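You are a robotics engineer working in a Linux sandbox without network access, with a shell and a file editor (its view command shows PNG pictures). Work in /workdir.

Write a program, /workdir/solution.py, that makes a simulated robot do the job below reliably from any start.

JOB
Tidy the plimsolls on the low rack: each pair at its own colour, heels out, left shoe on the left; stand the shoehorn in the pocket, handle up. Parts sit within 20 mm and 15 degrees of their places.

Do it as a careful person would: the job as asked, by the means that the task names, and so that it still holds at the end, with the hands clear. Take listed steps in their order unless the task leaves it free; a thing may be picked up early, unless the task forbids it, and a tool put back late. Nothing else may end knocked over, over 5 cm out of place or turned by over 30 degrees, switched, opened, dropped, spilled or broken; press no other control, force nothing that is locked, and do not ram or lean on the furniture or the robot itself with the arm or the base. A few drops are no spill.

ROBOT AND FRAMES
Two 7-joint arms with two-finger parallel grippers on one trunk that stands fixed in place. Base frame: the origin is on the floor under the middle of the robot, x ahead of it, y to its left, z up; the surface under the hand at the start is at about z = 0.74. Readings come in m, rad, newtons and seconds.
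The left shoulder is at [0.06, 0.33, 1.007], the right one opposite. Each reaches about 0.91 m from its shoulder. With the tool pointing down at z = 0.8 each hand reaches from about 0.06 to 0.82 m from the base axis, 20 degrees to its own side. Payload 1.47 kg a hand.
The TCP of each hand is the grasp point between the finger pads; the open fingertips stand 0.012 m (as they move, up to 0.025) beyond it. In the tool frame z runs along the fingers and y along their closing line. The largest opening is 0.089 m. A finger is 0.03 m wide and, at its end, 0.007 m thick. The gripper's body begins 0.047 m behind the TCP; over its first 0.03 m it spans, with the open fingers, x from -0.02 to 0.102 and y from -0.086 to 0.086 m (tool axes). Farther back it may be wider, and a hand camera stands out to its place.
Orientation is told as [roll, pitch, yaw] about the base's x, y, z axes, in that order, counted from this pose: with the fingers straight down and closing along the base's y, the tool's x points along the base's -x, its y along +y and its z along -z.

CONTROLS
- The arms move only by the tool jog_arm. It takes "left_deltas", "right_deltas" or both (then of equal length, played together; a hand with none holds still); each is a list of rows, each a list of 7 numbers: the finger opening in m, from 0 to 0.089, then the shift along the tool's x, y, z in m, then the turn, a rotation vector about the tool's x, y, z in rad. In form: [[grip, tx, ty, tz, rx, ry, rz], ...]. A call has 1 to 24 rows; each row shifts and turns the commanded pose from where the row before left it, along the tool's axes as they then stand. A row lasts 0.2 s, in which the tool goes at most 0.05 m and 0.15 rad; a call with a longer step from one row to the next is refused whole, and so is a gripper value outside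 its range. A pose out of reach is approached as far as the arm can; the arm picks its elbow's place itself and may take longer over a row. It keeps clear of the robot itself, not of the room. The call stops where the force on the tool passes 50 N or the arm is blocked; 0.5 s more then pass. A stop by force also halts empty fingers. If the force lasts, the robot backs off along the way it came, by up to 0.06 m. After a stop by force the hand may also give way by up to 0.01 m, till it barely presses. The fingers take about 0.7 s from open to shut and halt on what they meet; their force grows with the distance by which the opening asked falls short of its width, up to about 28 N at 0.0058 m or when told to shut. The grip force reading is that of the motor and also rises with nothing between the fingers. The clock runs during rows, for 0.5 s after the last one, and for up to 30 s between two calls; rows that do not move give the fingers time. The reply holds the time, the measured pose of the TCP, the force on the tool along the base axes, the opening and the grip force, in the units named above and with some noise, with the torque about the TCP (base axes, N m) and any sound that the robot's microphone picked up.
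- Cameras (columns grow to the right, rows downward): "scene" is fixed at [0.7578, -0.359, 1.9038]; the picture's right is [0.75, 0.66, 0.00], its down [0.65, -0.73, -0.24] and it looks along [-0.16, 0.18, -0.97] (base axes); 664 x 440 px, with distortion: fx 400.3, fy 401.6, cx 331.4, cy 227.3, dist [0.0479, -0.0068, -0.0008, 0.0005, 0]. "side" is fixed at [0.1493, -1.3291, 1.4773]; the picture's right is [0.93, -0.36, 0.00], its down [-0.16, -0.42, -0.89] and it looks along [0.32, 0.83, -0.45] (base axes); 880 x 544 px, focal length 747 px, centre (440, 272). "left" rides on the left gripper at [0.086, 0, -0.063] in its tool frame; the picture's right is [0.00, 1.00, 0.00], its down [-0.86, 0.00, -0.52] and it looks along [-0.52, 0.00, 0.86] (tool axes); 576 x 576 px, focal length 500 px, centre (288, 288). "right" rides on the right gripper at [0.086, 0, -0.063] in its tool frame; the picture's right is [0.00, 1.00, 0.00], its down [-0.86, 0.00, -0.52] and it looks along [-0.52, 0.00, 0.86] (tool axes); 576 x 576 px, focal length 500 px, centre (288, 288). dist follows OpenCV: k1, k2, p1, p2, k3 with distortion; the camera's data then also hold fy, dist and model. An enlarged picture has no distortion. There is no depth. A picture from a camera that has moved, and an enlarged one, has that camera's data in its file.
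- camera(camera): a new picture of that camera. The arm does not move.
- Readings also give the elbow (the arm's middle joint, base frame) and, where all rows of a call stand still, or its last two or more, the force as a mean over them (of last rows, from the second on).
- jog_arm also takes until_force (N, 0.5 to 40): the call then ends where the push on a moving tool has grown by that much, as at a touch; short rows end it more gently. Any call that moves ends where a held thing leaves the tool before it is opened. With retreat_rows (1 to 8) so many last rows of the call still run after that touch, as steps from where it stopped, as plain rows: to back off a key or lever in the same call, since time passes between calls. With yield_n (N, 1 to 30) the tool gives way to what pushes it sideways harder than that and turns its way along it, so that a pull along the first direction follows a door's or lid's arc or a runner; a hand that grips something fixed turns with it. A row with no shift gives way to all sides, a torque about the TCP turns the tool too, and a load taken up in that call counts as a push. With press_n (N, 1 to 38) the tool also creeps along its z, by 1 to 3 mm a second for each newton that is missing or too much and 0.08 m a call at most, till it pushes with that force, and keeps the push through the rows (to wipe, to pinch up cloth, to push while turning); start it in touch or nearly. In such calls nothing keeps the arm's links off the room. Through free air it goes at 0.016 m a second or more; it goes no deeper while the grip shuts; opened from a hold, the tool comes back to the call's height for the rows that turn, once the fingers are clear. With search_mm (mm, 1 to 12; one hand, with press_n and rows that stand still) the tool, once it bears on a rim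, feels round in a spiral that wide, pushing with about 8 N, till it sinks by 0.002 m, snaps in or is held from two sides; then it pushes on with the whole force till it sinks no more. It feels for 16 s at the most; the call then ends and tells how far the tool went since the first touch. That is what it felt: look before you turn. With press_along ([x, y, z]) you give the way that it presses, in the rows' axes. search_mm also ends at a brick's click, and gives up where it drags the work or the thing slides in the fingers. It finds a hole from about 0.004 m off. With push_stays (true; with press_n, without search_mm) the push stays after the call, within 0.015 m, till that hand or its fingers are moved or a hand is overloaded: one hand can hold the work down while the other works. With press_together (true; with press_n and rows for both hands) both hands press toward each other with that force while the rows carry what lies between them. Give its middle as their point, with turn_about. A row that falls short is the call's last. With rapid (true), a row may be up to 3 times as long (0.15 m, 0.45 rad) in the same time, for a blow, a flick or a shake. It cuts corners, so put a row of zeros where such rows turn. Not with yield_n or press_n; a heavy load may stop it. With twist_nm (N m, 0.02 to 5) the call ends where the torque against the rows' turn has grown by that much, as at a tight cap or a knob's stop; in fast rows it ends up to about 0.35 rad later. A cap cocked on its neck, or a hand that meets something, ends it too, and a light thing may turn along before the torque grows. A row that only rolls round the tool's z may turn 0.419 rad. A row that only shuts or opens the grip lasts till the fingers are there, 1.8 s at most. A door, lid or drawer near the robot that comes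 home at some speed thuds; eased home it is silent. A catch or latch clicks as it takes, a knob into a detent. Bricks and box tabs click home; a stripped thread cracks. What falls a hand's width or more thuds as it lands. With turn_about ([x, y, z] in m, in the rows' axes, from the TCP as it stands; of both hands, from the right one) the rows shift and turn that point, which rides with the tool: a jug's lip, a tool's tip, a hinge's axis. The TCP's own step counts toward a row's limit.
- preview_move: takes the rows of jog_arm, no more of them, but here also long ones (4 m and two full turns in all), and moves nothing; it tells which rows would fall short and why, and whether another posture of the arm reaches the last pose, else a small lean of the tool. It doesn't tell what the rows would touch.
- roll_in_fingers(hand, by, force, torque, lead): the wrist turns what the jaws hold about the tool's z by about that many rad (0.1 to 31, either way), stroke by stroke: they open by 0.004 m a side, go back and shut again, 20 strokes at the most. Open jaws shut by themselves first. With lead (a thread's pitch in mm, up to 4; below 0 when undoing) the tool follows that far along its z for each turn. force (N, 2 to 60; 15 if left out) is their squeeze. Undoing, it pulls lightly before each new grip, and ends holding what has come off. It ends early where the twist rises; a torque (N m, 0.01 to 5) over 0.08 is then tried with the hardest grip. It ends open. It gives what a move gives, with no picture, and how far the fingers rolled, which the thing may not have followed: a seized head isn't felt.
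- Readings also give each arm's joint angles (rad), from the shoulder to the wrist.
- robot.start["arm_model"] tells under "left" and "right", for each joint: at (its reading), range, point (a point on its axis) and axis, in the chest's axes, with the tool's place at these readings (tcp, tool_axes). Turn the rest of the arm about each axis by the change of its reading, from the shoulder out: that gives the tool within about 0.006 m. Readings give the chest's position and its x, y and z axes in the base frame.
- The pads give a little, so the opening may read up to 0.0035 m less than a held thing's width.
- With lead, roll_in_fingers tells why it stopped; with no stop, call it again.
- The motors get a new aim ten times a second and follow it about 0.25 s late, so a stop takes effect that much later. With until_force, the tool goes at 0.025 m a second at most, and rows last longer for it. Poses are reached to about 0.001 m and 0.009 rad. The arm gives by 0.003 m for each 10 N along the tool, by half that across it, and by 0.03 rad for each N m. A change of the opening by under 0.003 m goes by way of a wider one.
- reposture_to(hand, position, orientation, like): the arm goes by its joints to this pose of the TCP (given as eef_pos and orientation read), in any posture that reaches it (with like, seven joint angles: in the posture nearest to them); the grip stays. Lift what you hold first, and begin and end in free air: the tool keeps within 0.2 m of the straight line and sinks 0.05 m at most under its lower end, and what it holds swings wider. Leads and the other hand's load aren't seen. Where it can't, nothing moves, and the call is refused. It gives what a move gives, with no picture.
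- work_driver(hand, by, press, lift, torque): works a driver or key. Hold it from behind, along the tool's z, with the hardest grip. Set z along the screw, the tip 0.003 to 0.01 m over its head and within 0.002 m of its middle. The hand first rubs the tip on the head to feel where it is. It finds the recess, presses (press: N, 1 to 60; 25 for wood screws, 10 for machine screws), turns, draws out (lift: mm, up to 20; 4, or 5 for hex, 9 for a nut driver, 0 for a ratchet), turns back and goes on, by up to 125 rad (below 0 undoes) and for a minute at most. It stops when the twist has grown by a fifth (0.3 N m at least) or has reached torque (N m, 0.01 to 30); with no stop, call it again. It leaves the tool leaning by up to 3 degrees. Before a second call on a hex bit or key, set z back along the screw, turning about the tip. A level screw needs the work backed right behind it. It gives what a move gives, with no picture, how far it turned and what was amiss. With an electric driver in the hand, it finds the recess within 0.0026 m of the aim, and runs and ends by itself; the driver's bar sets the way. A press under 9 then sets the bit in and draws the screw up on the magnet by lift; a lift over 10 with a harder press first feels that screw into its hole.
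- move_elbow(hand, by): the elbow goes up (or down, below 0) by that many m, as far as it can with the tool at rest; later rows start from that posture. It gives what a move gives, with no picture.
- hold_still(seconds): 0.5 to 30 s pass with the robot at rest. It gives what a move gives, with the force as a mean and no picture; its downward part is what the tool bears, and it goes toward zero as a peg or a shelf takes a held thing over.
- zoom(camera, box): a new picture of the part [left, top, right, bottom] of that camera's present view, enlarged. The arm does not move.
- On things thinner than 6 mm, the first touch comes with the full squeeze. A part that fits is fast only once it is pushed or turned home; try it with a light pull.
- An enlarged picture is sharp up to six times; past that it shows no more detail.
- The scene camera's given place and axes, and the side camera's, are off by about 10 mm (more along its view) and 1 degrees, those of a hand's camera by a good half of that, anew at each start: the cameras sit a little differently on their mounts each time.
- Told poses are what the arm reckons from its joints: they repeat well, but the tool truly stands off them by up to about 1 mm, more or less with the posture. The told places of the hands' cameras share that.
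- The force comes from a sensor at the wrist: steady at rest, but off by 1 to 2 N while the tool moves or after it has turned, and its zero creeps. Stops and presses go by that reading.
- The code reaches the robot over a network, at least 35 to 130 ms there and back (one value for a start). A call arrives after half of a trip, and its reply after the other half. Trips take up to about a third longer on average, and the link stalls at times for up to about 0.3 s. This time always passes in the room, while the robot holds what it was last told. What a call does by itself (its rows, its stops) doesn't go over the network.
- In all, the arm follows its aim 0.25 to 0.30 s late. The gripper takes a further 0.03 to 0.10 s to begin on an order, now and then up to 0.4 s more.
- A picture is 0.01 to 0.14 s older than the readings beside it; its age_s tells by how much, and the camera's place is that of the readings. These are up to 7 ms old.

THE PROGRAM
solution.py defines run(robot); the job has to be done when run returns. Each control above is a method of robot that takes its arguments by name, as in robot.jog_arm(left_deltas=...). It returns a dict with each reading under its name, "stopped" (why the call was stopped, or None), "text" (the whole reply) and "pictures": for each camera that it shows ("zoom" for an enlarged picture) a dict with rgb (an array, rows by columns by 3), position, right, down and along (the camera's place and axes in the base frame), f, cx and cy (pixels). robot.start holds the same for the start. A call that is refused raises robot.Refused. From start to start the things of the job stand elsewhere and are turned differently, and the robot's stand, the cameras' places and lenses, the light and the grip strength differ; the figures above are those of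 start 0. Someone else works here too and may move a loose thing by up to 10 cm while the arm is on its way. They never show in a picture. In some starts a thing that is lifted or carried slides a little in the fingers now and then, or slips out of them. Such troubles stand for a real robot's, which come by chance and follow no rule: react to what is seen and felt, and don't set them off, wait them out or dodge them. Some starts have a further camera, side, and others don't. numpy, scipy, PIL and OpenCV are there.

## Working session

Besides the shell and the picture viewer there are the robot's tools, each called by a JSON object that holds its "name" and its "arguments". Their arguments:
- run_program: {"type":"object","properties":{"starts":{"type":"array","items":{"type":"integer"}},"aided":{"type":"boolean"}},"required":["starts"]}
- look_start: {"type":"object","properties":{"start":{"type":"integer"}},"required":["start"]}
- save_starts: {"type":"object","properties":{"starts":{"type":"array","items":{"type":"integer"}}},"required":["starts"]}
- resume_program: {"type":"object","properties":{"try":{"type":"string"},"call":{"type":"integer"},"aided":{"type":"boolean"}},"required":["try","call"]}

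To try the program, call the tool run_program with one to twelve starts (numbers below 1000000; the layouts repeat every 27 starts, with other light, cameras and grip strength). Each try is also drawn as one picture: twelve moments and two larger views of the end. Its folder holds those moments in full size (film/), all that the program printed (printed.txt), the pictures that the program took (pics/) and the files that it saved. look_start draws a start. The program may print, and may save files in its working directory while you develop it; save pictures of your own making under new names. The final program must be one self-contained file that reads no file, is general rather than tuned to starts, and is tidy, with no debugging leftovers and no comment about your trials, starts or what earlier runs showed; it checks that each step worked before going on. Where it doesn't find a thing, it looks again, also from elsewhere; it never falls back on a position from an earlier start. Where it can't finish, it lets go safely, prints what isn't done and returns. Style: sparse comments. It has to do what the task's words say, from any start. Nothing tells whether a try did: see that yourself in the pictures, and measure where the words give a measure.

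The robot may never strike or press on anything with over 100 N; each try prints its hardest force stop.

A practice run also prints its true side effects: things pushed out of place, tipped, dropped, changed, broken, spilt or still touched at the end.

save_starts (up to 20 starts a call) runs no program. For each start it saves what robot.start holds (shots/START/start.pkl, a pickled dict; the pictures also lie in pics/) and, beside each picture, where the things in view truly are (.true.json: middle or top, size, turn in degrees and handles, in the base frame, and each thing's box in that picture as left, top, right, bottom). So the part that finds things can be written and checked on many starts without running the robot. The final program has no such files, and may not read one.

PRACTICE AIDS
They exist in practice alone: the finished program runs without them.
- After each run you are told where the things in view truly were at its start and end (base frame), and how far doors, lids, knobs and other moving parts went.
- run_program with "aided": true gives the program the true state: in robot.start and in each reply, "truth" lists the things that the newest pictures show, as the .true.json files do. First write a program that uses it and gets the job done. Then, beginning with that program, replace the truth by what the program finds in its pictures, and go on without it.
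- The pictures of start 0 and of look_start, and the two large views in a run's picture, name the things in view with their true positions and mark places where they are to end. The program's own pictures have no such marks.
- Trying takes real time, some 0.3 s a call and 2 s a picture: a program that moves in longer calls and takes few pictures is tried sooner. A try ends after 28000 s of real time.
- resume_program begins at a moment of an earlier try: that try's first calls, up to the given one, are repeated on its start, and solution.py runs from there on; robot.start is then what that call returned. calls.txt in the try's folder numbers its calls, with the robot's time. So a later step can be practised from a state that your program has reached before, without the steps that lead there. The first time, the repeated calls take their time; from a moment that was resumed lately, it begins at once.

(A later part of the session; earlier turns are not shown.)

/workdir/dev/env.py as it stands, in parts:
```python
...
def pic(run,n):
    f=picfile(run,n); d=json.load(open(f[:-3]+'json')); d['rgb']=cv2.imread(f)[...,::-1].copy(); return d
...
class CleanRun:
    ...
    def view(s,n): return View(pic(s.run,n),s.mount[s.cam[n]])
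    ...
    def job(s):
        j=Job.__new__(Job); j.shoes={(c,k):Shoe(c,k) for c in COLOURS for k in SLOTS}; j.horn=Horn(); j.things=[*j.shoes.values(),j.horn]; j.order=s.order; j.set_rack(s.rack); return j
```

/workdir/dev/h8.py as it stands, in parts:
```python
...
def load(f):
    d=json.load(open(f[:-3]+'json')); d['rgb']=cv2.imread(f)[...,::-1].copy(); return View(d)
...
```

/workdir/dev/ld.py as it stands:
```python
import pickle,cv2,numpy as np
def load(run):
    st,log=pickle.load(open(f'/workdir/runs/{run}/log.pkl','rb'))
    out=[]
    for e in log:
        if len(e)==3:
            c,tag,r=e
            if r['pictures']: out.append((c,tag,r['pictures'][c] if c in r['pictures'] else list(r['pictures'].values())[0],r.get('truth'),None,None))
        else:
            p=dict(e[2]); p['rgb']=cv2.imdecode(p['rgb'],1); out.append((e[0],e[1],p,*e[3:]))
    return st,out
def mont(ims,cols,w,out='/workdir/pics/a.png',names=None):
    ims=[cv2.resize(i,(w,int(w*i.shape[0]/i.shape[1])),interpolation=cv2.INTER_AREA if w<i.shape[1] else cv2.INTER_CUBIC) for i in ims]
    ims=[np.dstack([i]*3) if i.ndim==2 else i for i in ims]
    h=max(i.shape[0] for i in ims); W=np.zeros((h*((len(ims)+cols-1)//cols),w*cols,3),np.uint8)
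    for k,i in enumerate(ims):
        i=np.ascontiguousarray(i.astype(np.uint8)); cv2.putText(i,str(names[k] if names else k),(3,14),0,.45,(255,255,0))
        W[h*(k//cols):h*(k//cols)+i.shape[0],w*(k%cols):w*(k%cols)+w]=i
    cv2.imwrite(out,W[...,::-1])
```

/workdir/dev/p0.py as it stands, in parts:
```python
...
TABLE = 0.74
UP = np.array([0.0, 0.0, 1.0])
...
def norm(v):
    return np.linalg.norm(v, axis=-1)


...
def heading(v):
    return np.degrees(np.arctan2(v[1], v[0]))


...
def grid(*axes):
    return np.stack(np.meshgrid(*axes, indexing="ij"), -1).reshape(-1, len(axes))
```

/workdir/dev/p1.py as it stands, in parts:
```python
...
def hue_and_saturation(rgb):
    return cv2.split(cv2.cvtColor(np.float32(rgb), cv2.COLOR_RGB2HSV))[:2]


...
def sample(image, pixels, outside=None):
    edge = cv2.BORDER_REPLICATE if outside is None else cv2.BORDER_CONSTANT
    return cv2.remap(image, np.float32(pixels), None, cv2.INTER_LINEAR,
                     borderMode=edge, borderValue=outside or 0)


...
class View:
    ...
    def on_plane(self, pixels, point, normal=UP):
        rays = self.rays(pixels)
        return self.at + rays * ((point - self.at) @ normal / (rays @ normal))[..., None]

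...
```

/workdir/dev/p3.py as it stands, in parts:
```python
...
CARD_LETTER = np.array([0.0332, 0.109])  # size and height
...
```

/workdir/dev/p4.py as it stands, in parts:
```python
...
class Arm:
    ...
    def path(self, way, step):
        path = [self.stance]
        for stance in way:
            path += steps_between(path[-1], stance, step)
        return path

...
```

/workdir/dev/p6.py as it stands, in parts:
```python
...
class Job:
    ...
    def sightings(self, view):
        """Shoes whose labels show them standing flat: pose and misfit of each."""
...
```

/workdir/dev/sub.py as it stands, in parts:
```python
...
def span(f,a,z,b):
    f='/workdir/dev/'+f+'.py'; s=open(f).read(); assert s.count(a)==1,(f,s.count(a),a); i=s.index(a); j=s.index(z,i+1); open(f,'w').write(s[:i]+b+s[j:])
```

View /workdir/runs/033_start53003/film.png

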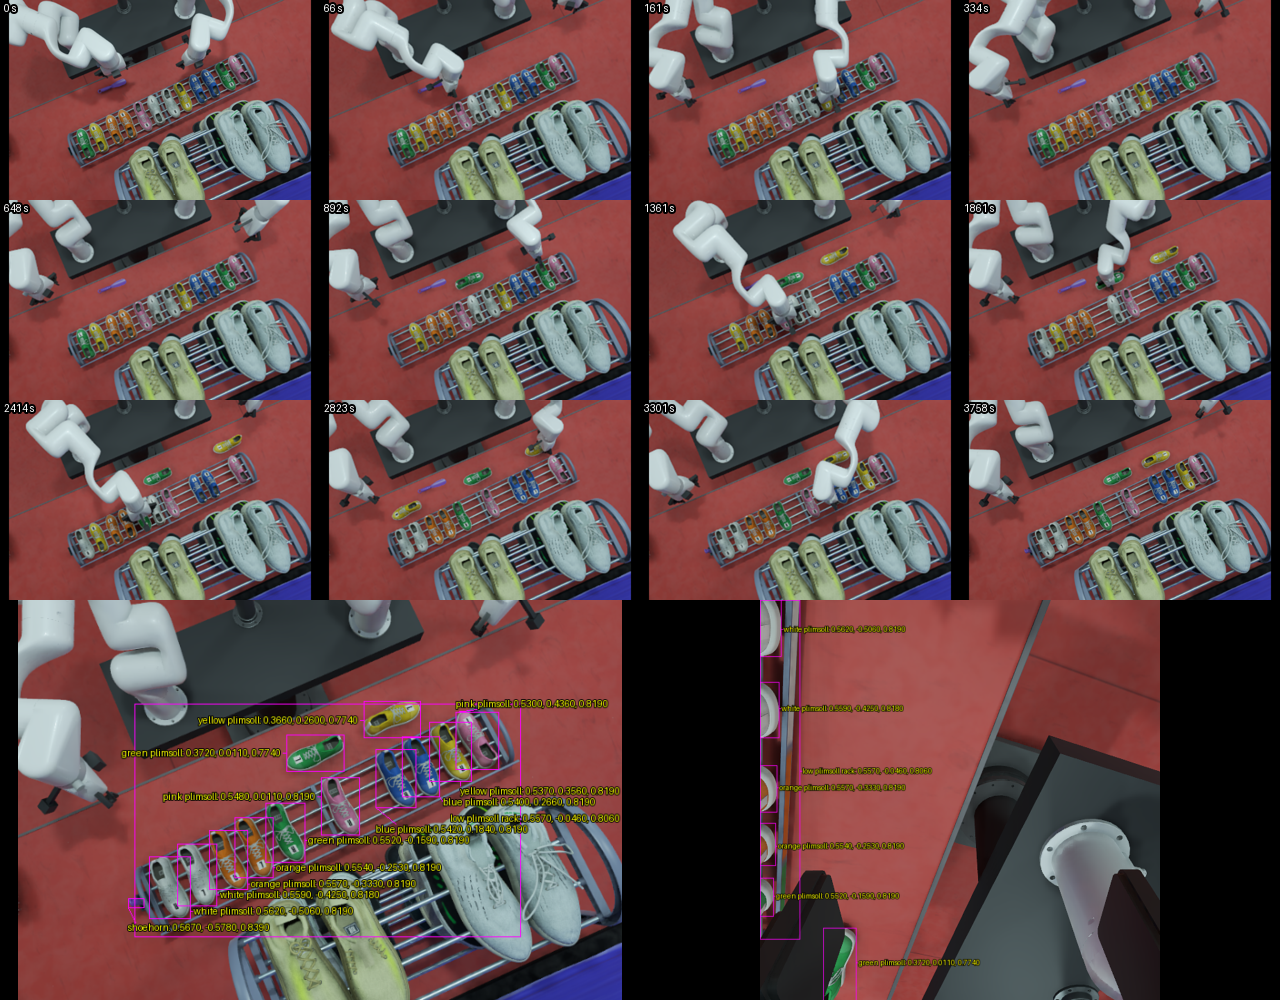

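```bash
cd /workdir; cat dev/env.py; cat dev/q1.py; ls runs/033_start53003 | head; ls runs/033_start53003/pics | wc -l; ls runs/033_start53003/pics | head -80 | tr '\n' ' '; head -60 runs/033_start53003/calls.txt | cut -c1-150
```

```text
import sys,time,json; sys.path.insert(0,'/workdir/dev')
from ld import *
exec(''.join(open(f'/workdir/dev/p{i}.py').read() for i in range(7)))
np.set_printoptions(precision=4,suppress=True,linewidth=200)
def true_rack(tr):
    rk=[t for t in tr if 'low' in t['name']][0]; sh=[t for t in tr if t['name'].endswith('plimsoll')]
    d=np.subtract(sh[4]['centre'],sh[6]['centre']); return frame([*rk['centre'][:2],.74],heading(d)-90.15)@frame([-.007,.0115,0])
def draw(v,thing,pose):
    im=v.rgb.copy(); P=apply(pose,thing.points); n=thing.normals@pose[:3,:3].T; f=(unit(v.at-P)*n).sum(1)
    for (x,y),ff,p in zip(v.pixels(P),f,thing.paint):
        if ff>-.05: cv2.circle(im,(int(round(x)),int(round(y))),1,dict(white=(255,0,0),dark=(0,255,255),gum=(255,255,0),mixed=(0,0,0)).get(p,(255,255,255)),-1)
    return im
import glob,os
def picfile(run,n):
    calls=[int(l.split()[0]) for l in open(f'/workdir/runs/{run}/calls.txt') if l.split()[3] in('camera','zoom')]
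    fs=sorted((f for f in glob.glob(f'/workdir/runs/{run}/pics/*.png') if not os.path.basename(f).startswith('000')),key=lambda f:int(os.path.basename(f).split('_')[0]))
    assert len(fs)==len(calls),(len(fs),len(calls))
    return fs[max(i for i,c in enumerate(calls) if c<=n)]
def pic(run,n):
    f=picfile(run,n); d=json.load(open(f[:-3]+'json')); d['rgb']=cv2.imread(f)[...,::-1].copy(); return d
import re
def nums(s): return np.array([float(x) for x in re.findall(r'-?\d+\.?\d*(?:e-?\+?\d+)?',s)])
class FakeArm(Arm):
    def __init__(s): pass
def replay(run):
    """yields (n,line,arm,view getter)"""
    arm=FakeArm(); mounts=None
    for l in open(f'/workdir/runs/{run}/trace.txt'):
        m=re.match(r' *\d+ #(\d+) (.*)',l)
        if not m: continue
        n,l=int(m[1]),m[2]
        if l.startswith('SURVEY'): mounts=dict(zip('lr',nums(l[l.index('[array'):l.index('lost')]).reshape(2,6)/1000))
        m=re.match(r' +(jog_|repo) (.) \d+ (\[.*?\]) (\[.*?\]) j .* w (\S+)',l)
        if m: arm=FakeArm(); arm.stance=np.r_[nums(m[3]),nums(m[4])]; arm.width=float(m[5]); arm.mount=mounts[m[2]] if mounts else np.zeros(6)
        yield n,l,arm,(lambda n=n,arm=arm:View(pic(run,n),arm.mount))
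class CleanRun:
    def __init__(s,run):
        s.run=run; s.calls=[int(l.split()[0]) for l in open(f'/workdir/runs/{run}/calls.txt') if l.split()[3]=='camera']
        s.cam={n:picfile(run,n).split('_')[-1][:-4] for n in s.calls}; s.mount={}; allv=[]
        for h in('left','right'):
            vs=[View(pic(run,n)) for n in [n for n in s.calls if s.cam[n]==h][:6]]; s.mount[h]=calibrate(vs); allv+=vs
        s.rack,s.order=read_cards(allv)
    def view(s,n): return View(pic(s.run,n),s.mount[s.cam[n]])
    def hand(s,n):
        d=json.load(open(picfile(s.run,n)[:-3]+'json')); a,dn,r=(np.array(d[k]) for k in('along','down','right')); T=np.eye(4)
        u,_,vt=np.linalg.svd(np.c_[-.517*a-.856*dn,r,.856*a-.517*dn]); T[:3,:3]=u@vt; T[:3,3]=d['position']-T[:3,:3]@LENS
        return T
    def job(s):
        j=Job.__new__(Job); j.shoes={(c,k):Shoe(c,k) for c in COLOURS for k in SLOTS}; j.horn=Horn(); j.things=[*j.shoes.values(),j.horn]; j.order=s.order; j.set_rack(s.rack); return j
from env import *
run='030_start27019'
calls=[(int(l.split()[0]),float(l.split()[1])) for l in open(f'/workdir/runs/{run}/calls.txt') if l.split()[3]=='camera']
ns=[n for n,t in calls if float(sys.argv[1])<t<float(sys.argv[2])]
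print(ns)
mont([pic(run,n)['rgb'] for n in ns],10,190,names=ns)
calls.txt
film
film.png
pics
printed.txt
solution.py
1504
000_left.json 000_left.png 000_right.json 000_right.png 000_scene.json 000_scene.png 000_side.json 000_side.png 001_scene.json 001_scene.png 006_scene.json 006_scene.png 008_left.json 008_left.png 011_left.json 011_left.png 013_left.json 013_left.png 016_left.json 016_left.png 018_left.json 018_left.png 021_left.json 021_left.png 026_right.json 026_right.png 028_right.json 028_right.png 030_right.json 030_right.png 033_right.json 033_right.png 035_right.json 035_right.png 038_right.json 038_right.png 040_right.json 040_right.png 043_right.json 043_right.png 045_right.json 045_right.png 048_right.json 048_right.png 050_right.json 050_right.png 053_right.json 053_right.png 055_right.json 055_right.png 058_right.json 058_right.png 060_right.json 060_right.png 066_right.json 066_right.png 068_right.json 068_right.png 071_right.json 071_right.png 073_right.json 073_right.png 076_right.json 076_right.png 078_right.json 078_right.png 082_left.json 082_left.png 085_left.json 085_left.png 087_left.json 087_left.png 090_left.json 090_left.png 092_left.json 092_left.png 094_left.json 094_left.png 097_left.json 097_left.png 1 0.1 s camera
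2 3.3 s jog_arm
3 5.4 s reposture_to
4 8.6 s jog_arm
5 8.7 s camera
6 13.1 s jog_arm
7 13.1 s camera
8 15.1 s jog_arm
9 15.2 s camera
10 17.6 s jog_arm
11 17.7 s camera
12 20.7 s jog_arm
13 20.8 s camera
14 22.8 s jog_arm
15 22.9 s camera
16 25.9 s jog_arm
17 25.9 s camera
18 29.2 s jog_arm
19 30.4 s reposture_to
20 33.4 s jog_arm
21 33.5 s camera
22 35.7 s jog_arm
23 35.7 s camera
24 38.2 s jog_arm
25 38.2 s camera
26 41.3 s jog_arm
27 41.3 s camera
28 43.6 s jog_arm
29 43.6 s camera
30 46.7 s jog_arm
31 46.7 s camera
32 50.2 s jog_arm
33 50.3 s camera
34 53.3 s jog_arm
35 53.4 s camera
36 56.4 s jog_arm
37 56.5 s camera
38 59.5 s jog_arm
39 59.5 s camera
40 62.6 s jog_arm
41 62.7 s camera
42 65.8 s jog_arm
43 65.8 s camera
44 70.0 s jog_arm
45 70.0 s camera
46 73.1 s jog_arm
47 73.2 s camera
48 76.2 s jog_arm
49 76.3 s camera
50 80.5 s jog_arm
51 83.2 s reposture_to
52 86.2 s jog_arm
53 86.3 s camera
54 89.4 s jog_arm
55 89.4 s camera
56 92.5 s jog_arm
57 92.6 s camera
58 97.4 s jog_arm
59 97.4 s camera
60 100.5 s jog_arm
```

```bash
cd /workdir/dev && cat > r1.py <<'E'
from env import *
run='033_start53003'
R=CleanRun(run)
print(R.mount,R.rack[:3,3],heading(R.rack[:,0]),R.order)
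j=R.job()
ns=[n for n in R.calls if R.cam[n]!='scene'][:24]
for n in ns:
    v=R.view(n)
    print(n,R.cam[n],[(l.side,l.paper[:2],l.around[:2]) for l in v.letters], {s.name[:-9]:round(f[1],3) for s,f in j.sightings(v).items()})
mont([pic(run,n)['rgb'] for n in (ns[0],ns[3],ns[6],ns[9])],2,576,names=[ns[0],ns[3],ns[6],ns[9]])
E
python r1.py
```

```text
{'left': array([-0.0028,  0.0038, -0.0018, -0.0018, -0.0031, -0.0066]), 'right': array([-0.0031,  0.0018, -0.0079,  0.0086, -0.0056,  0.0054])} [ 0.5494 -0.0337  0.74  ] 1.6556731416664001 ['yellow', 'blue', 'pink', 'green', 'orange', 'white']
7 left [('L', 'wh', 'bl'), ('L', 'bl', 'bl'), ('R', 'bl', 'bl'), ('R', 'wh', 'bl'), ('L', 'wh', 'ye'), ('L', 'pi', 'wh'), ('R', 'bl', 'bl'), ('L', 'bl', 'bl')] {'blue R': np.float64(0.099), 'yellow L': np.float64(0.024)}
9 left [('L', 'wh', 'bl'), ('R', 'wh', 'bl'), ('L', 'bl', 'wh'), ('R', 'wh', 'gr'), ('R', 'ye', 'wh'), ('L', 'ye', 'wh')] {'blue L': np.float64(0.015), 'blue R': np.float64(0.029), 'green R': np.float64(0.042)}
11 left [('L', 'pi', 'wh'), ('L', 'wh', 'ye'), ('R', 'bl', 'bl'), ('L', 'wh', 'bl'), ('L', 'bl', 'bl'), ('R', 'wh', 'bl'), ('R', 'wh', 'gr')] {'yellow L': np.float64(0.046), 'blue L': np.float64(0.032), 'blue R': np.float64(0.016), 'green R': np.float64(0.017)}
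13 left [('R', 'bl', 'bl'), ('R', 'wh', 'wh'), ('L', 'wh', 'ye'), ('R', 'wh', 'bl'), ('R', 'wh', 'bl'), ('L', 'wh', 'bl')] {'yellow L': np.float64(0.014), 'blue R': np.float64(0.062), 'blue L': np.float64(0.02)}
15 left [('R', 'ye', 'wh'), ('R', 'wh', 'gr'), ('R', 'wh', 'bl'), ('L', 'bl', 'wh'), ('L', 'wh', 'bl')] {'green R': np.float64(0.015), 'blue R': np.float64(0.042), 'blue L': np.float64(0.015)}
17 left [('R', 'ye', 'wh'), ('R', 'wh', 'gr'), ('L', 'bl', 'bl'), ('R', 'wh', 'bl'), ('L', 'bl', 'bl'), ('R', 'bl', 'bl'), ('L', 'bl', 'ye')] {'green R': np.float64(0.024), 'blue R': np.float64(0.019)}
21 right [('L', 'wh', 'wh'), ('R', 'wh', 'or'), ('L', 'wh', 'or'), ('R', 'wh', 'pi'), ('L', 'gr', 'gr'), ('R', 'gr', 'gr'), ('L', 'or', 'wh'), ('R', 'or', 'or')] {'white L': np.float64(0.029), 'orange R': np.float64(0.025), 'orange L': np.float64(0.044), 'pink R': np.float64(0.011)}
23 right [('L', 'wh', 'or'), ('R', 'wh', 'ye'), ('L', 'wh', 'gr'), ('L', 'wh', 'wh'), ('R', 'wh', 'wh')] {'orange L': np.float64(0.021), 'yellow R': np.float64(0.014), 'green L': np.float64(0.027)}
25 right [('R', 'gr', 'gr'), ('R', 'wh', 'pi'), ('L', 'or', 'or'), ('R', 'wh', 'or'), ('L', 'wh', 'or'), ('R', 'or', 'or'), ('R', 'wh', 'ye')] {'pink R': np.float64(0.009), 'orange R': np.float64(0.01), 'orange L': np.float64(0.028), 'yellow R': np.float64(0.006)}
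27 right [('L', 'or', 'or'), ('L', 'gr', 'gr'), ('R', 'gr', 'gr'), ('R', 'wh', 'wh'), ('R', 'wh', 'pi'), ('R', 'wh', 'or'), ('L', 'wh', 'wh'), ('L', 'wh', 'or')] {'pink R': np.float64(0.005), 'orange R': np.float64(0.023), 'white L': np.float64(0.018)}
29 right [('R', 'wh', 'wh'), ('R', 'wh', 'ye'), ('L', 'wh', 'gr'), ('L', 'wh', 'or')] {'yellow R': np.float64(0.02), 'green L': np.float64(0.016), 'orange L': np.float64(0.008)}
31 right [('L', 'wh', 'wh'), ('R', 'wh', 'ye'), ('R', 'or', 'or'), ('L', 'wh', 'or'), ('R', 'wh', 'or'), ('R', 'wh', 'pi')] {'yellow R': np.float64(0.016), 'orange L': np.float64(0.027), 'orange R': np.float64(0.004), 'pink R': np.float64(0.025)}
33 right [] {}
35 right [] {}
37 right [] {}
39 right [('L', 'wh', 'wh'), ('R', 'wh', 'or'), ('L', 'wh', 'or')] {'white L': np.float64(0.037), 'orange R': np.float64(0.028)}
41 right [('R', 'wh', 'or'), ('L', 'wh', 'wh')] {'orange R': np.float64(0.023), 'white L': np.float64(0.021)}
43 right [('R', 'wh', 'or'), ('L', 'wh', 'wh')] {'orange R': np.float64(0.021), 'white L': np.float64(0.032)}
45 right [('L', 'wh', 'gr'), ('R', 'wh', 'ye'), ('L', 'wh', 'or'), ('R', 'wh', 'or')] {'green L': np.float64(0.022), 'yellow R': np.float64(0.013), 'orange L': np.float64(0.013), 'orange R': np.float64(0.008)}
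47 right [('R', 'wh', 'or'), ('R', 'wh', 'ye'), ('L', 'wh', 'gr'), ('L', 'wh', 'or')] {'orange R': np.float64(0.003), 'yellow R': np.float64(0.012), 'orange L': np.float64(0.013)}
49 right [('R', 'wh', 'or'), ('L', 'wh', 'or'), ('R', 'wh', 'ye'), ('L', 'wh', 'gr')] {'orange R': np.float64(0.014), 'orange L': np.float64(0.017), 'yellow R': np.float64(0.021), 'green L': np.float64(0.058)}
53 right [('L', 'wh', 'wh'), ('L', 'gr', 'gr'), ('R', 'wh', 'pi'), ('R', 'gr', 'gr'), ('R', 'wh', 'or'), ('L', 'wh', 'or')] {'white L': np.float64(0.018), 'pink R': np.float64(0.014), 'orange R': np.float64(0.042)}
55 right [('R', 'wh', 'wh'), ('R', 'wh', 'pi'), ('L', 'wh', 'wh'), ('R', 'wh', 'or')] {'pink R': np.float64(0.005), 'white L': np.float64(0.034), 'orange R': np.float64(0.039)}
57 right [('L', 'or', 'or'), ('R', 'wh', 'or'), ('R', 'gr', 'gr'), ('R', 'wh', 'pi'), ('L', 'wh', 'wh'), ('R', 'wh', 'wh')] {'orange R': np.float64(0.011), 'pink R': np.float64(0.013), 'white L': np.float64(0.059), 'white R': np.float64(0.097)}
```

```bash
cd /workdir/dev && cat ld.py; ls; ls ../shots | wc -l; ls ../shots | tr '\n' ' '
```

```text
import pickle,cv2,numpy as np
def load(run):
    st,log=pickle.load(open(f'/workdir/runs/{run}/log.pkl','rb'))
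    out=[]
    for e in log:
        if len(e)==3:
            c,tag,r=e
            if r['pictures']: out.append((c,tag,r['pictures'][c] if c in r['pictures'] else list(r['pictures'].values())[0],r.get('truth'),None,None))
        else:
            p=dict(e[2]); p['rgb']=cv2.imdecode(p['rgb'],1); out.append((e[0],e[1],p,*e[3:]))
    return st,out
def mont(ims,cols,w,out='/workdir/pics/a.png',names=None):
    ims=[cv2.resize(i,(w,int(w*i.shape[0]/i.shape[1])),interpolation=cv2.INTER_AREA if w<i.shape[1] else cv2.INTER_CUBIC) for i in ims]
    ims=[np.dstack([i]*3) if i.ndim==2 else i for i in ims]
    h=max(i.shape[0] for i in ims); W=np.zeros((h*((len(ims)+cols-1)//cols),w*cols,3),np.uint8)
    for k,i in enumerate(ims):
        i=np.ascontiguousarray(i.astype(np.uint8)); cv2.putText(i,str(names[k] if names else k),(3,14),0,.45,(255,255,0))
        W[h*(k//cols):h*(k//cols)+i.shape[0],w*(k%cols):w*(k%cols)+w]=i
    cv2.imwrite(out,W[...,::-1])
aided1.py
bak15
bak22
bak30
base0.py
build.sh
cal.py
dbg.py
env.py
exp2.py
exp3.py
exp4.py
fix0r.npy
g1.py
g2.py
g3.py
g4.py
g5.py
g6.py
g7.py
g8.py
grasps030.pkl
grid.py
h1.py
h10.py
h11.py
h2.py
h3.py
h4.py
h5.py
h6.py
h7.py
h8.py
h9.py
k1.py
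k2.py
k3.py
k4.py
k5.py
k6.py
lab.py
ld.py
m1.py
m2.py
m3.py
m4.py
m5.py
mont.py
o1
o2
p0.py
p1.py
p2.py
p3.py
p4.py
p5.py
p6.py
q1.py
q10.py
q11.py
q12.py
q2.py
q3.py
q4.py
q5.py
q6.py
q7.py
q8.py
q9.py
r1.py
slides.pkl
solution_020.py
solution_030.py
solution_033.py
sub.py
x2.py
x3.py
27
0 1 10 11 12 13 14 15 16 17 18 19 2 20 21 22 23 24 25 26 3 4 5 6 7 8 9 
```

View /workdir/pics/a.png

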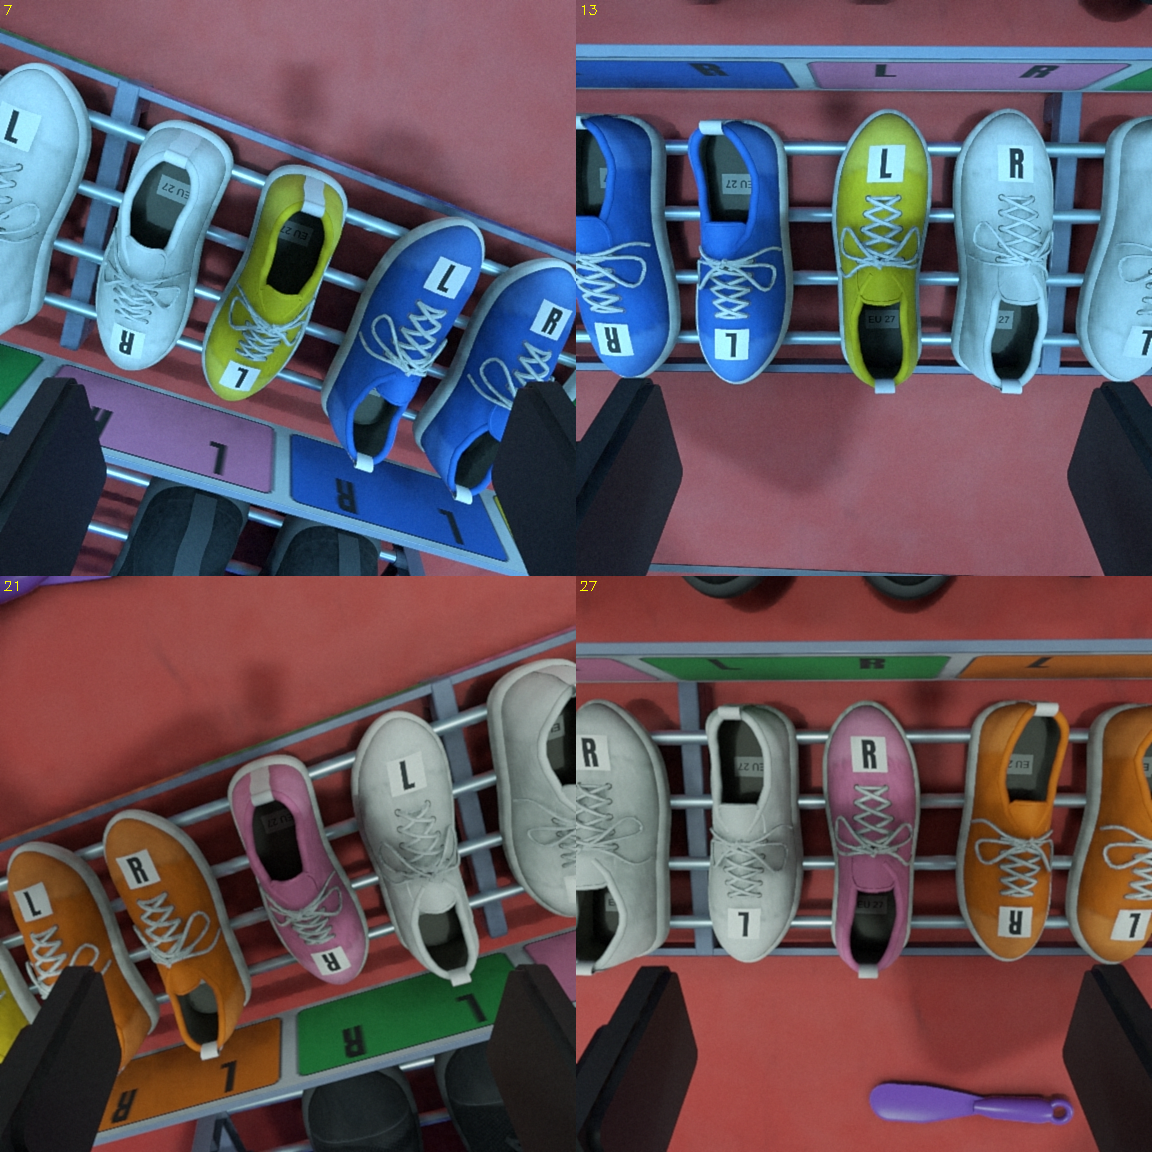

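```bash
cd /workdir/dev && cat > r2.py <<'E'
from env import *
import pickle
out={}
runs=sorted(os.path.basename(r) for r in glob.glob('/workdir/runs/*') if os.path.basename(r)[:3] in('020','025','030','032','033'))
for run in runs:
    fs=sorted((f for f in glob.glob(f'/workdir/runs/{run}/pics/*.png') if not os.path.basename(f).startswith('000')),key=lambda f:int(os.path.basename(f).split('_')[0]))
    for h in('left','right'):
        ps=[]
        for f in [f for f in fs if f.endswith(h+'.png')][:6]:
            d=json.load(open(f[:-3]+'json')); d['rgb']=cv2.imread(f)[...,::-1].copy(); ps.append(d)
        papers=[]
        for v in map(View,ps):
            for l in v.letters:
                at=v.on_plane(l.at+np.outer([.5,-.5],l.span[:,0]),UP*(TABLE+CARD_LETTER[1])); size=norm(at[0]-at[1])/CARD_LETTER[0]
                if .45<size<.62: papers.append(np.median(sample(v.rgb,(l.at+grid([-.34,.34],[-.3,-.1,.1,.3])@l.span.T)[None])[0],0))
        papers=np.array(papers); r=papers/papers[:,1:2]
        out[run,h]=np.median(r,0)
        print(run,h,len(papers),np.median(papers,0),np.median(r,0)[[0,2]].round(3),r.std(0)[[0,2]].round(3),'clip',(papers.max(1)>250).mean().round(2))
a=np.array(list(out.values())); print(a.mean(0),a.std(0),a.min(0),a.max(0))
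pickle.dump(out,open('casts.pkl','wb'))
E
python r2.py | awk '{print}' | cut -c5-
```

```text
start1085 left 23 [183.  197.  198.5] [0.922 1.005] [0.004 0.004] clip 0.0
start1085 right 21 [170.5 190.  189. ] [0.903 1.005] [0.006 0.006] clip 0.0
start2114 left 24 [202.75 210.75 204.5 ] [0.957 0.972] [0.007 0.004] clip 0.0
start2114 right 22 [199.25 216.5  214.5 ] [0.92  0.988] [0.01  0.004] clip 0.05
start3060 left 25 [197.  210.5 210. ] [0.938 0.996] [0.008 0.004] clip 0.0
start3060 right 24 [183.   199.25 201.  ] [0.916 1.01 ] [0.008 0.007] clip 0.0
start4036 left 24 [205.5  219.75 218.25] [0.937 0.997] [0.005 0.004] clip 0.0
start4036 right 23 [204.  212.  208.5] [0.96  0.987] [0.002 0.003] clip 0.0
start5065 left 24 [188. 206. 208.] [0.908 1.012] [0.005 0.003] clip 0.0
start5065 right 23 [193.5 214.  208.5] [0.906 0.982] [0.008 0.006] clip 0.0
start6011 left 24 [197.   204.5  201.25] [0.964 0.981] [0.004 0.005] clip 0.0
start6011 right 22 [210.   231.75 232.75] [0.905 1.008] [0.01  0.004] clip 0.09
start7065 left 24 [197.75 209.25 209.75] [0.945 1.002] [0.003 0.004] clip 0.0
start7065 right 23 [206.  217.5 215.5] [0.948 0.995] [0.004 0.004] clip 0.0
start8012 left 25 [178.  182.5 175.5] [0.973 0.966] [0.009 0.007] clip 0.0
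start8012 right 22 [165.75 182.5  184.5 ] [0.908 1.007] [0.007 0.004] clip 0.0
start10990 left 24 [200.75 218.   217.75] [0.922 1.002] [0.003 0.004] clip 0.0
start10990 right 20 [173.25 190.5  193.25] [0.906 1.015] [0.004 0.005] clip 0.0
start11370 left 23 [169.5 185.  184. ] [0.916 0.998] [0.008 0.007] clip 0.0
start11370 right 21 [168.5 181.5 175.5] [0.926 0.967] [0.009 0.004] clip 0.0
start11750 left 24 [186.25 200.75 197.75] [0.929 0.987] [0.007 0.005] clip 0.0
start11750 right 23 [196.  207.  197.5] [0.948 0.952] [0.007 0.004] clip 0.0
start12130 left 21 [147. 162. 168.] [0.906 1.033] [0.006 0.006] clip 0.0
start12130 right 22 [180.5  205.   212.75] [0.88  1.037] [0.006 0.006] clip 0.05
start13080 left 22 [171.75 196.75 206.  ] [0.872 1.051] [0.006 0.007] clip 0.0
start13080 right 23 [205.5 221.5 224.5] [0.926 1.018] [0.007 0.005] clip 0.0
start13460 left 24 [166.25 180.75 180.5 ] [0.921 1.003] [0.005 0.004] clip 0.0
start13460 right 22 [181.25 200.5  200.25] [0.905 1.005] [0.007 0.005] clip 0.0
start14030 left 23 [176. 187. 190.] [0.94  1.007] [0.007 0.005] clip 0.0
start14030 right 22 [176.5  194.5  193.25] [0.911 0.992] [0.008 0.003] clip 0.0
start14790 left 24 [215.5 220.  213. ] [0.974 0.971] [0.005 0.004] clip 0.0
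start14790 right 22 [200.   216.25 216.75] [0.925 1.002] [0.005 0.004] clip 0.05
start14980 left 24 [177.75 195.5  201.5 ] [0.907 1.031] [0.004 0.004] clip 0.0
start14980 right 23 [231.  252.5 253.5] [0.915 1.002] [0.036 0.019] clip 0.57
start15170 left 23 [166.  182.5 188. ] [0.908 1.029] [0.007 0.004] clip 0.0
start15170 right 25 [177.5 171.  161. ] [1.037 0.946] [0.01  0.005] clip 0.0
start15550 left 22 [168.75 185.25 192.75] [0.911 1.035] [0.006 0.006] clip 0.0
start15550 right 22 [173.25 185.25 187.25] [0.929 1.015] [0.008 0.007] clip 0.0
start15740 left 22 [219.75 242.25 249.25] [0.907 1.023] [0.031 0.014] clip 0.5
start15740 right 22 [224.25 243.75 241.5 ] [0.919 0.994] [0.015 0.004] clip 0.45
start20007 left 24 [193. 207. 201.] [0.931 0.973] [0.003 0.004] clip 0.0
start20007 right 22 [185.25 208.75 217.  ] [0.888 1.04 ] [0.006 0.005] clip 0.0
start21035 left 24 [217.75 225.   221.25] [0.965 0.986] [0.004 0.003] clip 0.0
start21035 right 23 [212.  232.5 232. ] [0.913 1.004] [0.004 0.004] clip 0.04
start22036 left 24 [211.   230.5  239.75] [0.917 1.039] [0.003 0.005] clip 0.25
start22036 right 22 [186. 195. 193.] [0.95 0.99] [0.005 0.004] clip 0.0
start23010 left 23 [188.5 209.  209. ] [0.91 1.  ] [0.005 0.005] clip 0.0
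start23010 right 24 [182.  193.5 191. ] [0.939 0.989] [0.008 0.004] clip 0.0
start24013 left 24 [161.   176.5  178.25] [0.911 1.011] [0.007 0.005] clip 0.0
start24013 right 25 [172. 188. 190.] [0.914 1.012] [0.01  0.006] clip 0.0
start25013 left 22 [185.5  198.75 195.5 ] [0.935 0.989] [0.004 0.005] clip 0.0
start25013 right 25 [200. 209. 203.] [0.957 0.971] [0.004 0.005] clip 0.0
start26016 left 22 [185.75 203.75 200.75] [0.908 0.986] [0.004 0.005] clip 0.0
start26016 right 22 [235.   243.75 231.25] [0.965 0.95 ] [0.011 0.013] clip 0.36
start27019 left 26 [176.5  204.25 212.25] [0.864 1.043] [0.007 0.005] clip 0.0
start27019 right 22 [178.75 203.   206.5 ] [0.88  1.021] [0.011 0.004] clip 0.0
start28023 left 25 [194.  212.  211.5] [0.917 1.   ] [0.004 0.005] clip 0.0
start28023 right 25 [175.5 190.  194.5] [0.933 1.021] [0.007 0.006] clip 0.0
start29023 left 22 [183.5 197.  199.5] [0.928 1.007] [0.005 0.006] clip 0.0
start29023 right 22 [159.5 172.5 175.5] [0.925 1.019] [0.008 0.005] clip 0.0
start30023 left 22 [164.75 179.   181.75] [0.919 1.011] [0.008 0.008] clip 0.0
start30023 right 24 [193.   206.25 205.25] [0.934 0.992] [0.008 0.004] clip 0.0
start31001 left 23 [172. 183. 182.] [0.935 0.997] [0.007 0.005] clip 0.0
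start31001 right 22 [188.5  219.5  229.25] [0.859 1.045] [0.008 0.008] clip 0.18
start21035 left 24 [217.25 224.25 220.75] [0.965 0.986] [0.003 0.004] clip 0.0
start21035 right 22 [210.75 230.   231.  ] [0.915 1.004] [0.004 0.005] clip 0.05
start27019 left 26 [175.25 202.75 211.5 ] [0.865 1.043] [0.008 0.004] clip 0.0
start27019 right 22 [179.   203.25 206.75] [0.88  1.021] [0.009 0.005] clip 0.0
start40001 left 24 [196.25 217.   221.  ] [0.903 1.022] [0.004 0.004] clip 0.04
start40001 right 23 [186.  201.5 199. ] [0.919 0.987] [0.006 0.005] clip 0.0
start41003 left 22 [178.25 193.5  194.75] [0.915 1.005] [0.005 0.004] clip 0.0
start41003 right 25 [204. 221. 226.] [0.92  1.024] [0.005 0.004] clip 0.0
start42011 left 24 [189.   197.75 188.25] [0.954 0.954] [0.005 0.005] clip 0.0
start42011 right 22 [190.   209.25 212.75] [0.91  1.019] [0.006 0.005] clip 0.0
start43017 left 24 [192.  204.  203.5] [0.936 1.001] [0.005 0.005] clip 0.0
start43017 right 22 [207.25 223.   224.5 ] [0.931 1.007] [0.004 0.004] clip 0.0
start44021 left 23 [179.5 196.  200. ] [0.91 1.02] [0.005 0.004] clip 0.0
start44021 right 24 [170.75 186.75 185.25] [0.911 0.997] [0.01  0.007] clip 0.0
start45007 left 21 [201. 216. 219.] [0.928 1.021] [0.005 0.004] clip 0.0
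start45007 right 25 [172. 188. 190.] [0.913 1.012] [0.006 0.006] clip 0.0
start46007 left 24 [211.  229.  232.5] [0.923 1.015] [0.003 0.006] clip 0.08
start46007 right 21 [218. 235. 234.] [0.928 0.994] [0.003 0.004] clip 0.05
start47013 left 23 [150.5 172.  173. ] [0.878 1.   ] [0.009 0.005] clip 0.0
start47013 right 24 [184.5  203.   195.25] [0.909 0.966] [0.012 0.004] clip 0.0
start50002 left 22 [225.25 245.5  250.25] [0.915 1.023] [0.011 0.012] clip 0.5
start50002 right 22 [218.5 235.5 234. ] [0.928 0.997] [0.017 0.005] clip 0.23
start51002 left 22 [250.75 254.5  254.  ] [0.985 1.   ] [0.022 0.005] clip 0.73
start51002 right 24 [181.75 184.   180.  ] [0.981 0.982] [0.006 0.003] clip 0.0
start52002 left 24 [193.  214.  218.5] [0.901 1.018] [0.003 0.003] clip 0.08
start52002 right 22 [223.   229.25 225.  ] [0.97  0.981] [0.003 0.003] clip 0.0
start53003 left 25 [167.  238.5 254. ] [0.701 1.069] [0.006 0.059] clip 0.88
start53003 right 23 [185. 197. 192.] [0.937 0.978] [0.007 0.003] clip 0.0
start54004 left 23 [163.  177.5 177.5] [0.92  0.997] [0.006 0.005] clip 0.0
start54004 right 21 [168. 185. 186.] [0.906 1.005] [0.012 0.005] clip 0.0
start55005 left 21 [194.5 197.  194.5] [0.985 0.981] [0.004 0.004] clip 0.0
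start55005 right 23 [173.  185.5 191. ] [0.932 1.031] [0.006 0.007] clip 0.17
start56006 left 24 [185.   191.5  184.75] [0.959 0.965] [0.007 0.004] clip 0.0
start56006 right 23 [192.  209.5 210. ] [0.916 1.002] [0.007 0.005] clip 0.0
start57008 left 23 [180.5 196.5 195. ] [0.912 0.995] [0.005 0.006] clip 0.0
start57008 right 22 [166.75 175.5  171.25] [0.949 0.975] [0.014 0.004] clip 0.0
start58009 left 23 [186. 197. 192.] [0.943 0.975] [0.006 0.005] clip 0.0
start58009 right 24 [187.75 206.   207.5 ] [0.911 1.008] [0.006 0.005] clip 0.04
start59011 left 24 [207.5  219.   220.75] [0.948 1.01 ] [0.003 0.005] clip 0.04
start59011 right 24 [206.5  218.5  224.75] [0.944 1.025] [0.007 0.007] clip 0.12
start60013 left 24 [168.5  183.25 182.75] [0.921 0.997] [0.006 0.005] clip 0.0
start60013 right 22 [183.75 195.25 192.75] [0.939 0.993] [0.008 0.004] clip 0.0
start61015 left 22 [181.5  196.5  200.25] [0.917 1.023] [0.007 0.005] clip 0.0
start61015 right 24 [167.75 184.   185.75] [0.911 1.013] [0.01  0.008] clip 0.0
23  1.     1.0025] [0.0347 0.     0.0224] [0.7006 1.     0.9462] [1.0372 1.     1.0692]
```

```bash
cd /workdir/dev && cat > r3.py <<'E'
from env import *
run='033_start53003'
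R=CleanRun(run)
ns=[n for n in R.calls if R.cam[n]=='left']
print(len(ns))
for n in ns[::12]:
    v=R.view(n); papers=[]
    for l in v.letters:
        at=v.on_plane(l.at+np.outer([.5,-.5],l.span[:,0]),UP*(TABLE+CARD_LETTER[1])); size=norm(at[0]-at[1])/CARD_LETTER[0]
        if size<.7: papers.append(np.median(sample(v.rgb,(l.at+grid([-.34,.34],[-.3,-.1,.1,.3])@l.span.T)[None])[0],0))
    h,s=hue_and_saturation(cv2.GaussianBlur(v.rgb,(0,0),1)); m=(h>330)&(s>.2)
    print(n,np.median(papers,0) if papers else None,np.median(v.rgb[m],0),m.mean().round(2))
ims=[cv2.imread(f'/workdir/runs/{r}/pics/000_{c}.png')[...,::-1] for r in('033_start53003','033_start51002','025_start15170','025_start12130') for c in('left','right','scene')]
mont(ims+[pic(run,n)['rgb'] for n in ns[10::40]][:12],6,200)
E
python r3.py
```

```text
459
7 [154.5 220.  252.5] [142.  96. 110.] 0.32
78 [182. 254. 254.] [136.  85.  99.] 0.6
120 [169.5 241.5 254.5] [123.  77.  89.] 0.56
144 [168.5  239.75 254.25] [130.  81.  94.] 0.54
174 [143.75 206.   236.25] [109.  67.  76.] 0.34
221 [169.75 243.5  254.5 ] [133.  85.  98.] 0.45
249 [176.  251.5 254. ] [127.  82.  94.] 0.52
273 [187.25 254.75 254.5 ] [150.  98. 112.] 0.53
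301 [156.5 225.  254. ] [125.  81.  95.] 0.47
341 [183.5 254.  254.5] [140.  92. 106.] 0.63
365 None [146.  97. 112.] 0.87
445 [181.75 254.   254.5 ] [142.  93. 108.] 0.54
469 [171.5 245.5 255. ] [135.  89. 103.] 0.47
495 [190.25 253.75 254.  ] [150.  97. 111.] 0.45
535 None [154. 102. 118.] 0.86
596 [160.5 228.5 255. ] [47. 27. 33.] 0.11
637 [166.25 237.75 254.25] [124.  77.  88.] 0.52
663 [141.5 203.5 234. ] [122.  74.  87.] 0.4
689 [173.5  246.75 254.75] [130.  83.  96.] 0.5
713 [171.75 245.5  254.5 ] [136.  87. 103.] 0.65
782 [170.  242.5 254.5] [134.  89. 102.] 0.48
827 [177.5 252.5 255. ] [145.  95. 109.] 0.54
929 [159.5 227.  254.5] [119.  77.  89.] 0.33
1000 [162.5 232.5 254.5] [137.  89. 104.] 0.41
1035 [177.75 251.5  255.  ] [129.  80.  92.] 0.5
1059 [180.5 254.5 255. ] [128.  79.  92.] 0.56
1142 [167.5 239.5 255. ] [133.  86.  98.] 0.44
1183 [166.  236.5 255. ] [122.  79.  92.] 0.39
1238 [174.5 249.  254. ] [136.  87. 100.] 0.31
1315 [167.5 239.5 255. ] [133.  86. 100.] 0.28
1489 [141.  203.5 237. ] [118.  78.  90.] 0.39
1554 [175. 249. 254.] [136.  89. 103.] 0.64
1639 [139.5 203.  237. ] [118.  77.  89.] 0.38
1722 [173.   245.75 254.5 ] [134.  87. 102.] 0.49
1758 [172. 246. 254.] [136.  88. 103.] 0.55
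1828 [181.  254.5 255. ] [124.  79.  91.] 0.55
1870 [161.25 228.75 245.5 ] [131.  84.  97.] 0.51
1970 [168.25 239.75 254.25] [116.  72.  83.] 0.4
2040 [167.  238.  254.5] [120.  75.  86.] 0.42
```

View /workdir/pics/a.png

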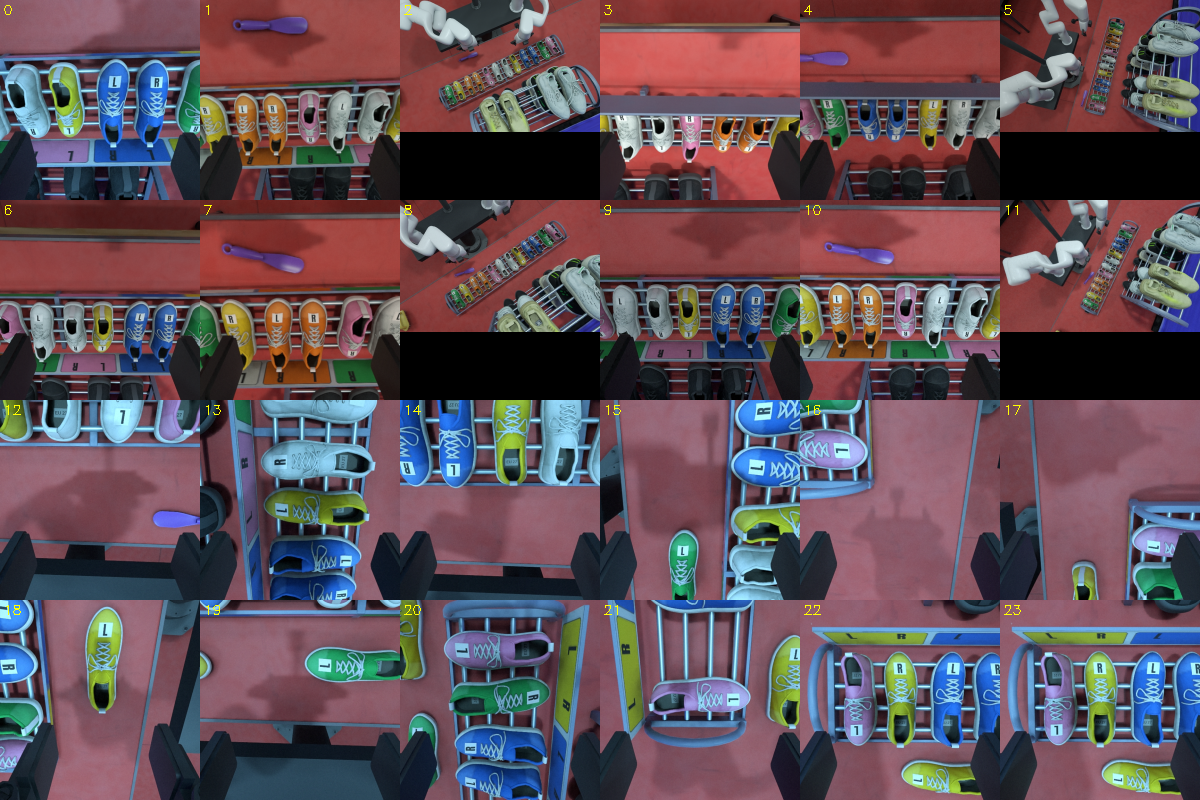

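{"name": "save_starts", "arguments": {"starts": [900001,900002,900003,900004,900005,900006,900007,900008,900009,900010,900011,900012,900013,900014,900015,900016,900017,900018,900019,900020]}}

```text
shots/900001: start.pkl, pics/000_scene.true.json, pics/000_right.true.json, pics/000_left.true.json, pics/000_side.true.json
shots/900002: start.pkl, pics/000_scene.true.json, pics/000_right.true.json, pics/000_left.true.json, pics/000_side.true.json
shots/900003: start.pkl, pics/000_scene.true.json, pics/000_right.true.json, pics/000_left.true.json, pics/000_side.true.json
shots/900004: start.pkl, pics/000_scene.true.json, pics/000_right.true.json, pics/000_left.true.json, pics/000_side.true.json
shots/900005: start.pkl, pics/000_scene.true.json, pics/000_right.true.json, pics/000_left.true.json, pics/000_side.true.json
shots/900006: start.pkl, pics/000_scene.true.json, pics/000_right.true.json, pics/000_left.true.json, pics/000_side.true.json
shots/900007: start.pkl, pics/000_scene.true.json, pics/000_right.true.json, pics/000_left.true.json, pics/000_side.true.json
shots/900008: start.pkl, pics/000_scene.true.json, pics/000_right.true.json, pics/000_left.true.json, pics/000_side.true.json
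shots/900009: start.pkl, pics/000_scene.true.json, pics/000_right.true.json, pics/000_left.true.json, pics/000_side.true.json
shots/900010: start.pkl, pics/000_scene.true.json, pics/000_right.true.json, pics/000_left.true.json, pics/000_side.true.json
shots/900011: start.pkl, pics/000_scene.true.json, pics/000_right.true.json, pics/000_left.true.json, pics/000_side.true.json
shots/900012: start.pkl, pics/000_scene.true.json, pics/000_right.true.json, pics/000_left.true.json, pics/000_side.true.json
shots/900013: start.pkl, pics/000_scene.true.json, pics/000_right.true.json, pics/000_left.true.json, pics/000_side.true.json
shots/900014: start.pkl, pics/000_scene.true.json, pics/000_right.true.json, pics/000_left.true.json, pics/000_side.true.json
shots/900015: start.pkl, pics/000_scene.true.json, pics/000_right.true.json, pics/000_left.true.json, pics/000_side.true.json
shots/900016: start.pkl, pics/000_scene.true.json, pics/000_right.true.json, pics/000_left.true.json, pics/000_side.true.json
shots/900017: start.pkl, pics/000_scene.true.json, pics/000_right.true.json, pics/000_left.true.json, pics/000_side.true.json
shots/900018: start.pkl, pics/000_scene.true.json, pics/000_right.true.json, pics/000_left.true.json, pics/000_side.true.json
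shots/900019: start.pkl, pics/000_scene.true.json, pics/000_right.true.json, pics/000_left.true.json, pics/000_side.true.json
shots/900020: start.pkl, pics/000_scene.true.json, pics/000_right.true.json, pics/000_left.true.json, pics/000_side.true.json
```

```bash
ls /workdir/shots/900001/pics
```

```text
000_left.json
000_left.png
000_left.true.json
000_right.json
000_right.png
000_right.true.json
000_scene.json
000_scene.png
000_scene.true.json
000_side.json
000_side.png
000_side.true.json
```

{"name": "save_starts", "arguments": {"starts": [900021,900022,900023,900024,900025,900026,900027,900028,900029,900030,900031,900032,900033,900034,900035,900036,900037,900038,900039,900040]}}

```text
shots/900021: start.pkl, pics/000_scene.true.json, pics/000_right.true.json, pics/000_left.true.json, pics/000_side.true.json
shots/900022: start.pkl, pics/000_scene.true.json, pics/000_right.true.json, pics/000_left.true.json, pics/000_side.true.json
shots/900023: start.pkl, pics/000_scene.true.json, pics/000_right.true.json, pics/000_left.true.json, pics/000_side.true.json
shots/900024: start.pkl, pics/000_scene.true.json, pics/000_right.true.json, pics/000_left.true.json, pics/000_side.true.json
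shots/900025: start.pkl, pics/000_scene.true.json, pics/000_right.true.json, pics/000_left.true.json, pics/000_side.true.json
shots/900026: start.pkl, pics/000_scene.true.json, pics/000_right.true.json, pics/000_left.true.json, pics/000_side.true.json
shots/900027: start.pkl, pics/000_scene.true.json, pics/000_right.true.json, pics/000_left.true.json, pics/000_side.true.json
shots/900028: start.pkl, pics/000_scene.true.json, pics/000_right.true.json, pics/000_left.true.json, pics/000_side.true.json
shots/900029: start.pkl, pics/000_scene.true.json, pics/000_right.true.json, pics/000_left.true.json, pics/000_side.true.json
shots/900030: start.pkl, pics/000_scene.true.json, pics/000_right.true.json, pics/000_left.true.json, pics/000_side.true.json
shots/900031: start.pkl, pics/000_scene.true.json, pics/000_right.true.json, pics/000_left.true.json, pics/000_side.true.json
shots/900032: start.pkl, pics/000_scene.true.json, pics/000_right.true.json, pics/000_left.true.json, pics/000_side.true.json
shots/900033: start.pkl, pics/000_scene.true.json, pics/000_right.true.json, pics/000_left.true.json, pics/000_side.true.json
shots/900034: start.pkl, pics/000_scene.true.json, pics/000_right.true.json, pics/000_left.true.json, pics/000_side.true.json
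shots/900035: start.pkl, pics/000_scene.true.json, pics/000_right.true.json, pics/000_left.true.json, pics/000_side.true.json
shots/900036: start.pkl, pics/000_scene.true.json, pics/000_right.true.json, pics/000_left.true.json, pics/000_side.true.json
shots/900037: start.pkl, pics/000_scene.true.json, pics/000_right.true.json, pics/000_left.true.json, pics/000_side.true.json
shots/900038: start.pkl, pics/000_scene.true.json, pics/000_right.true.json, pics/000_left.true.json, pics/000_side.true.json
shots/900039: start.pkl, pics/000_scene.true.json, pics/000_right.true.json, pics/000_left.true.json, pics/000_side.true.json
shots/900040: start.pkl, pics/000_scene.true.json, pics/000_right.true.json, pics/000_left.true.json, pics/000_side.true.json
```

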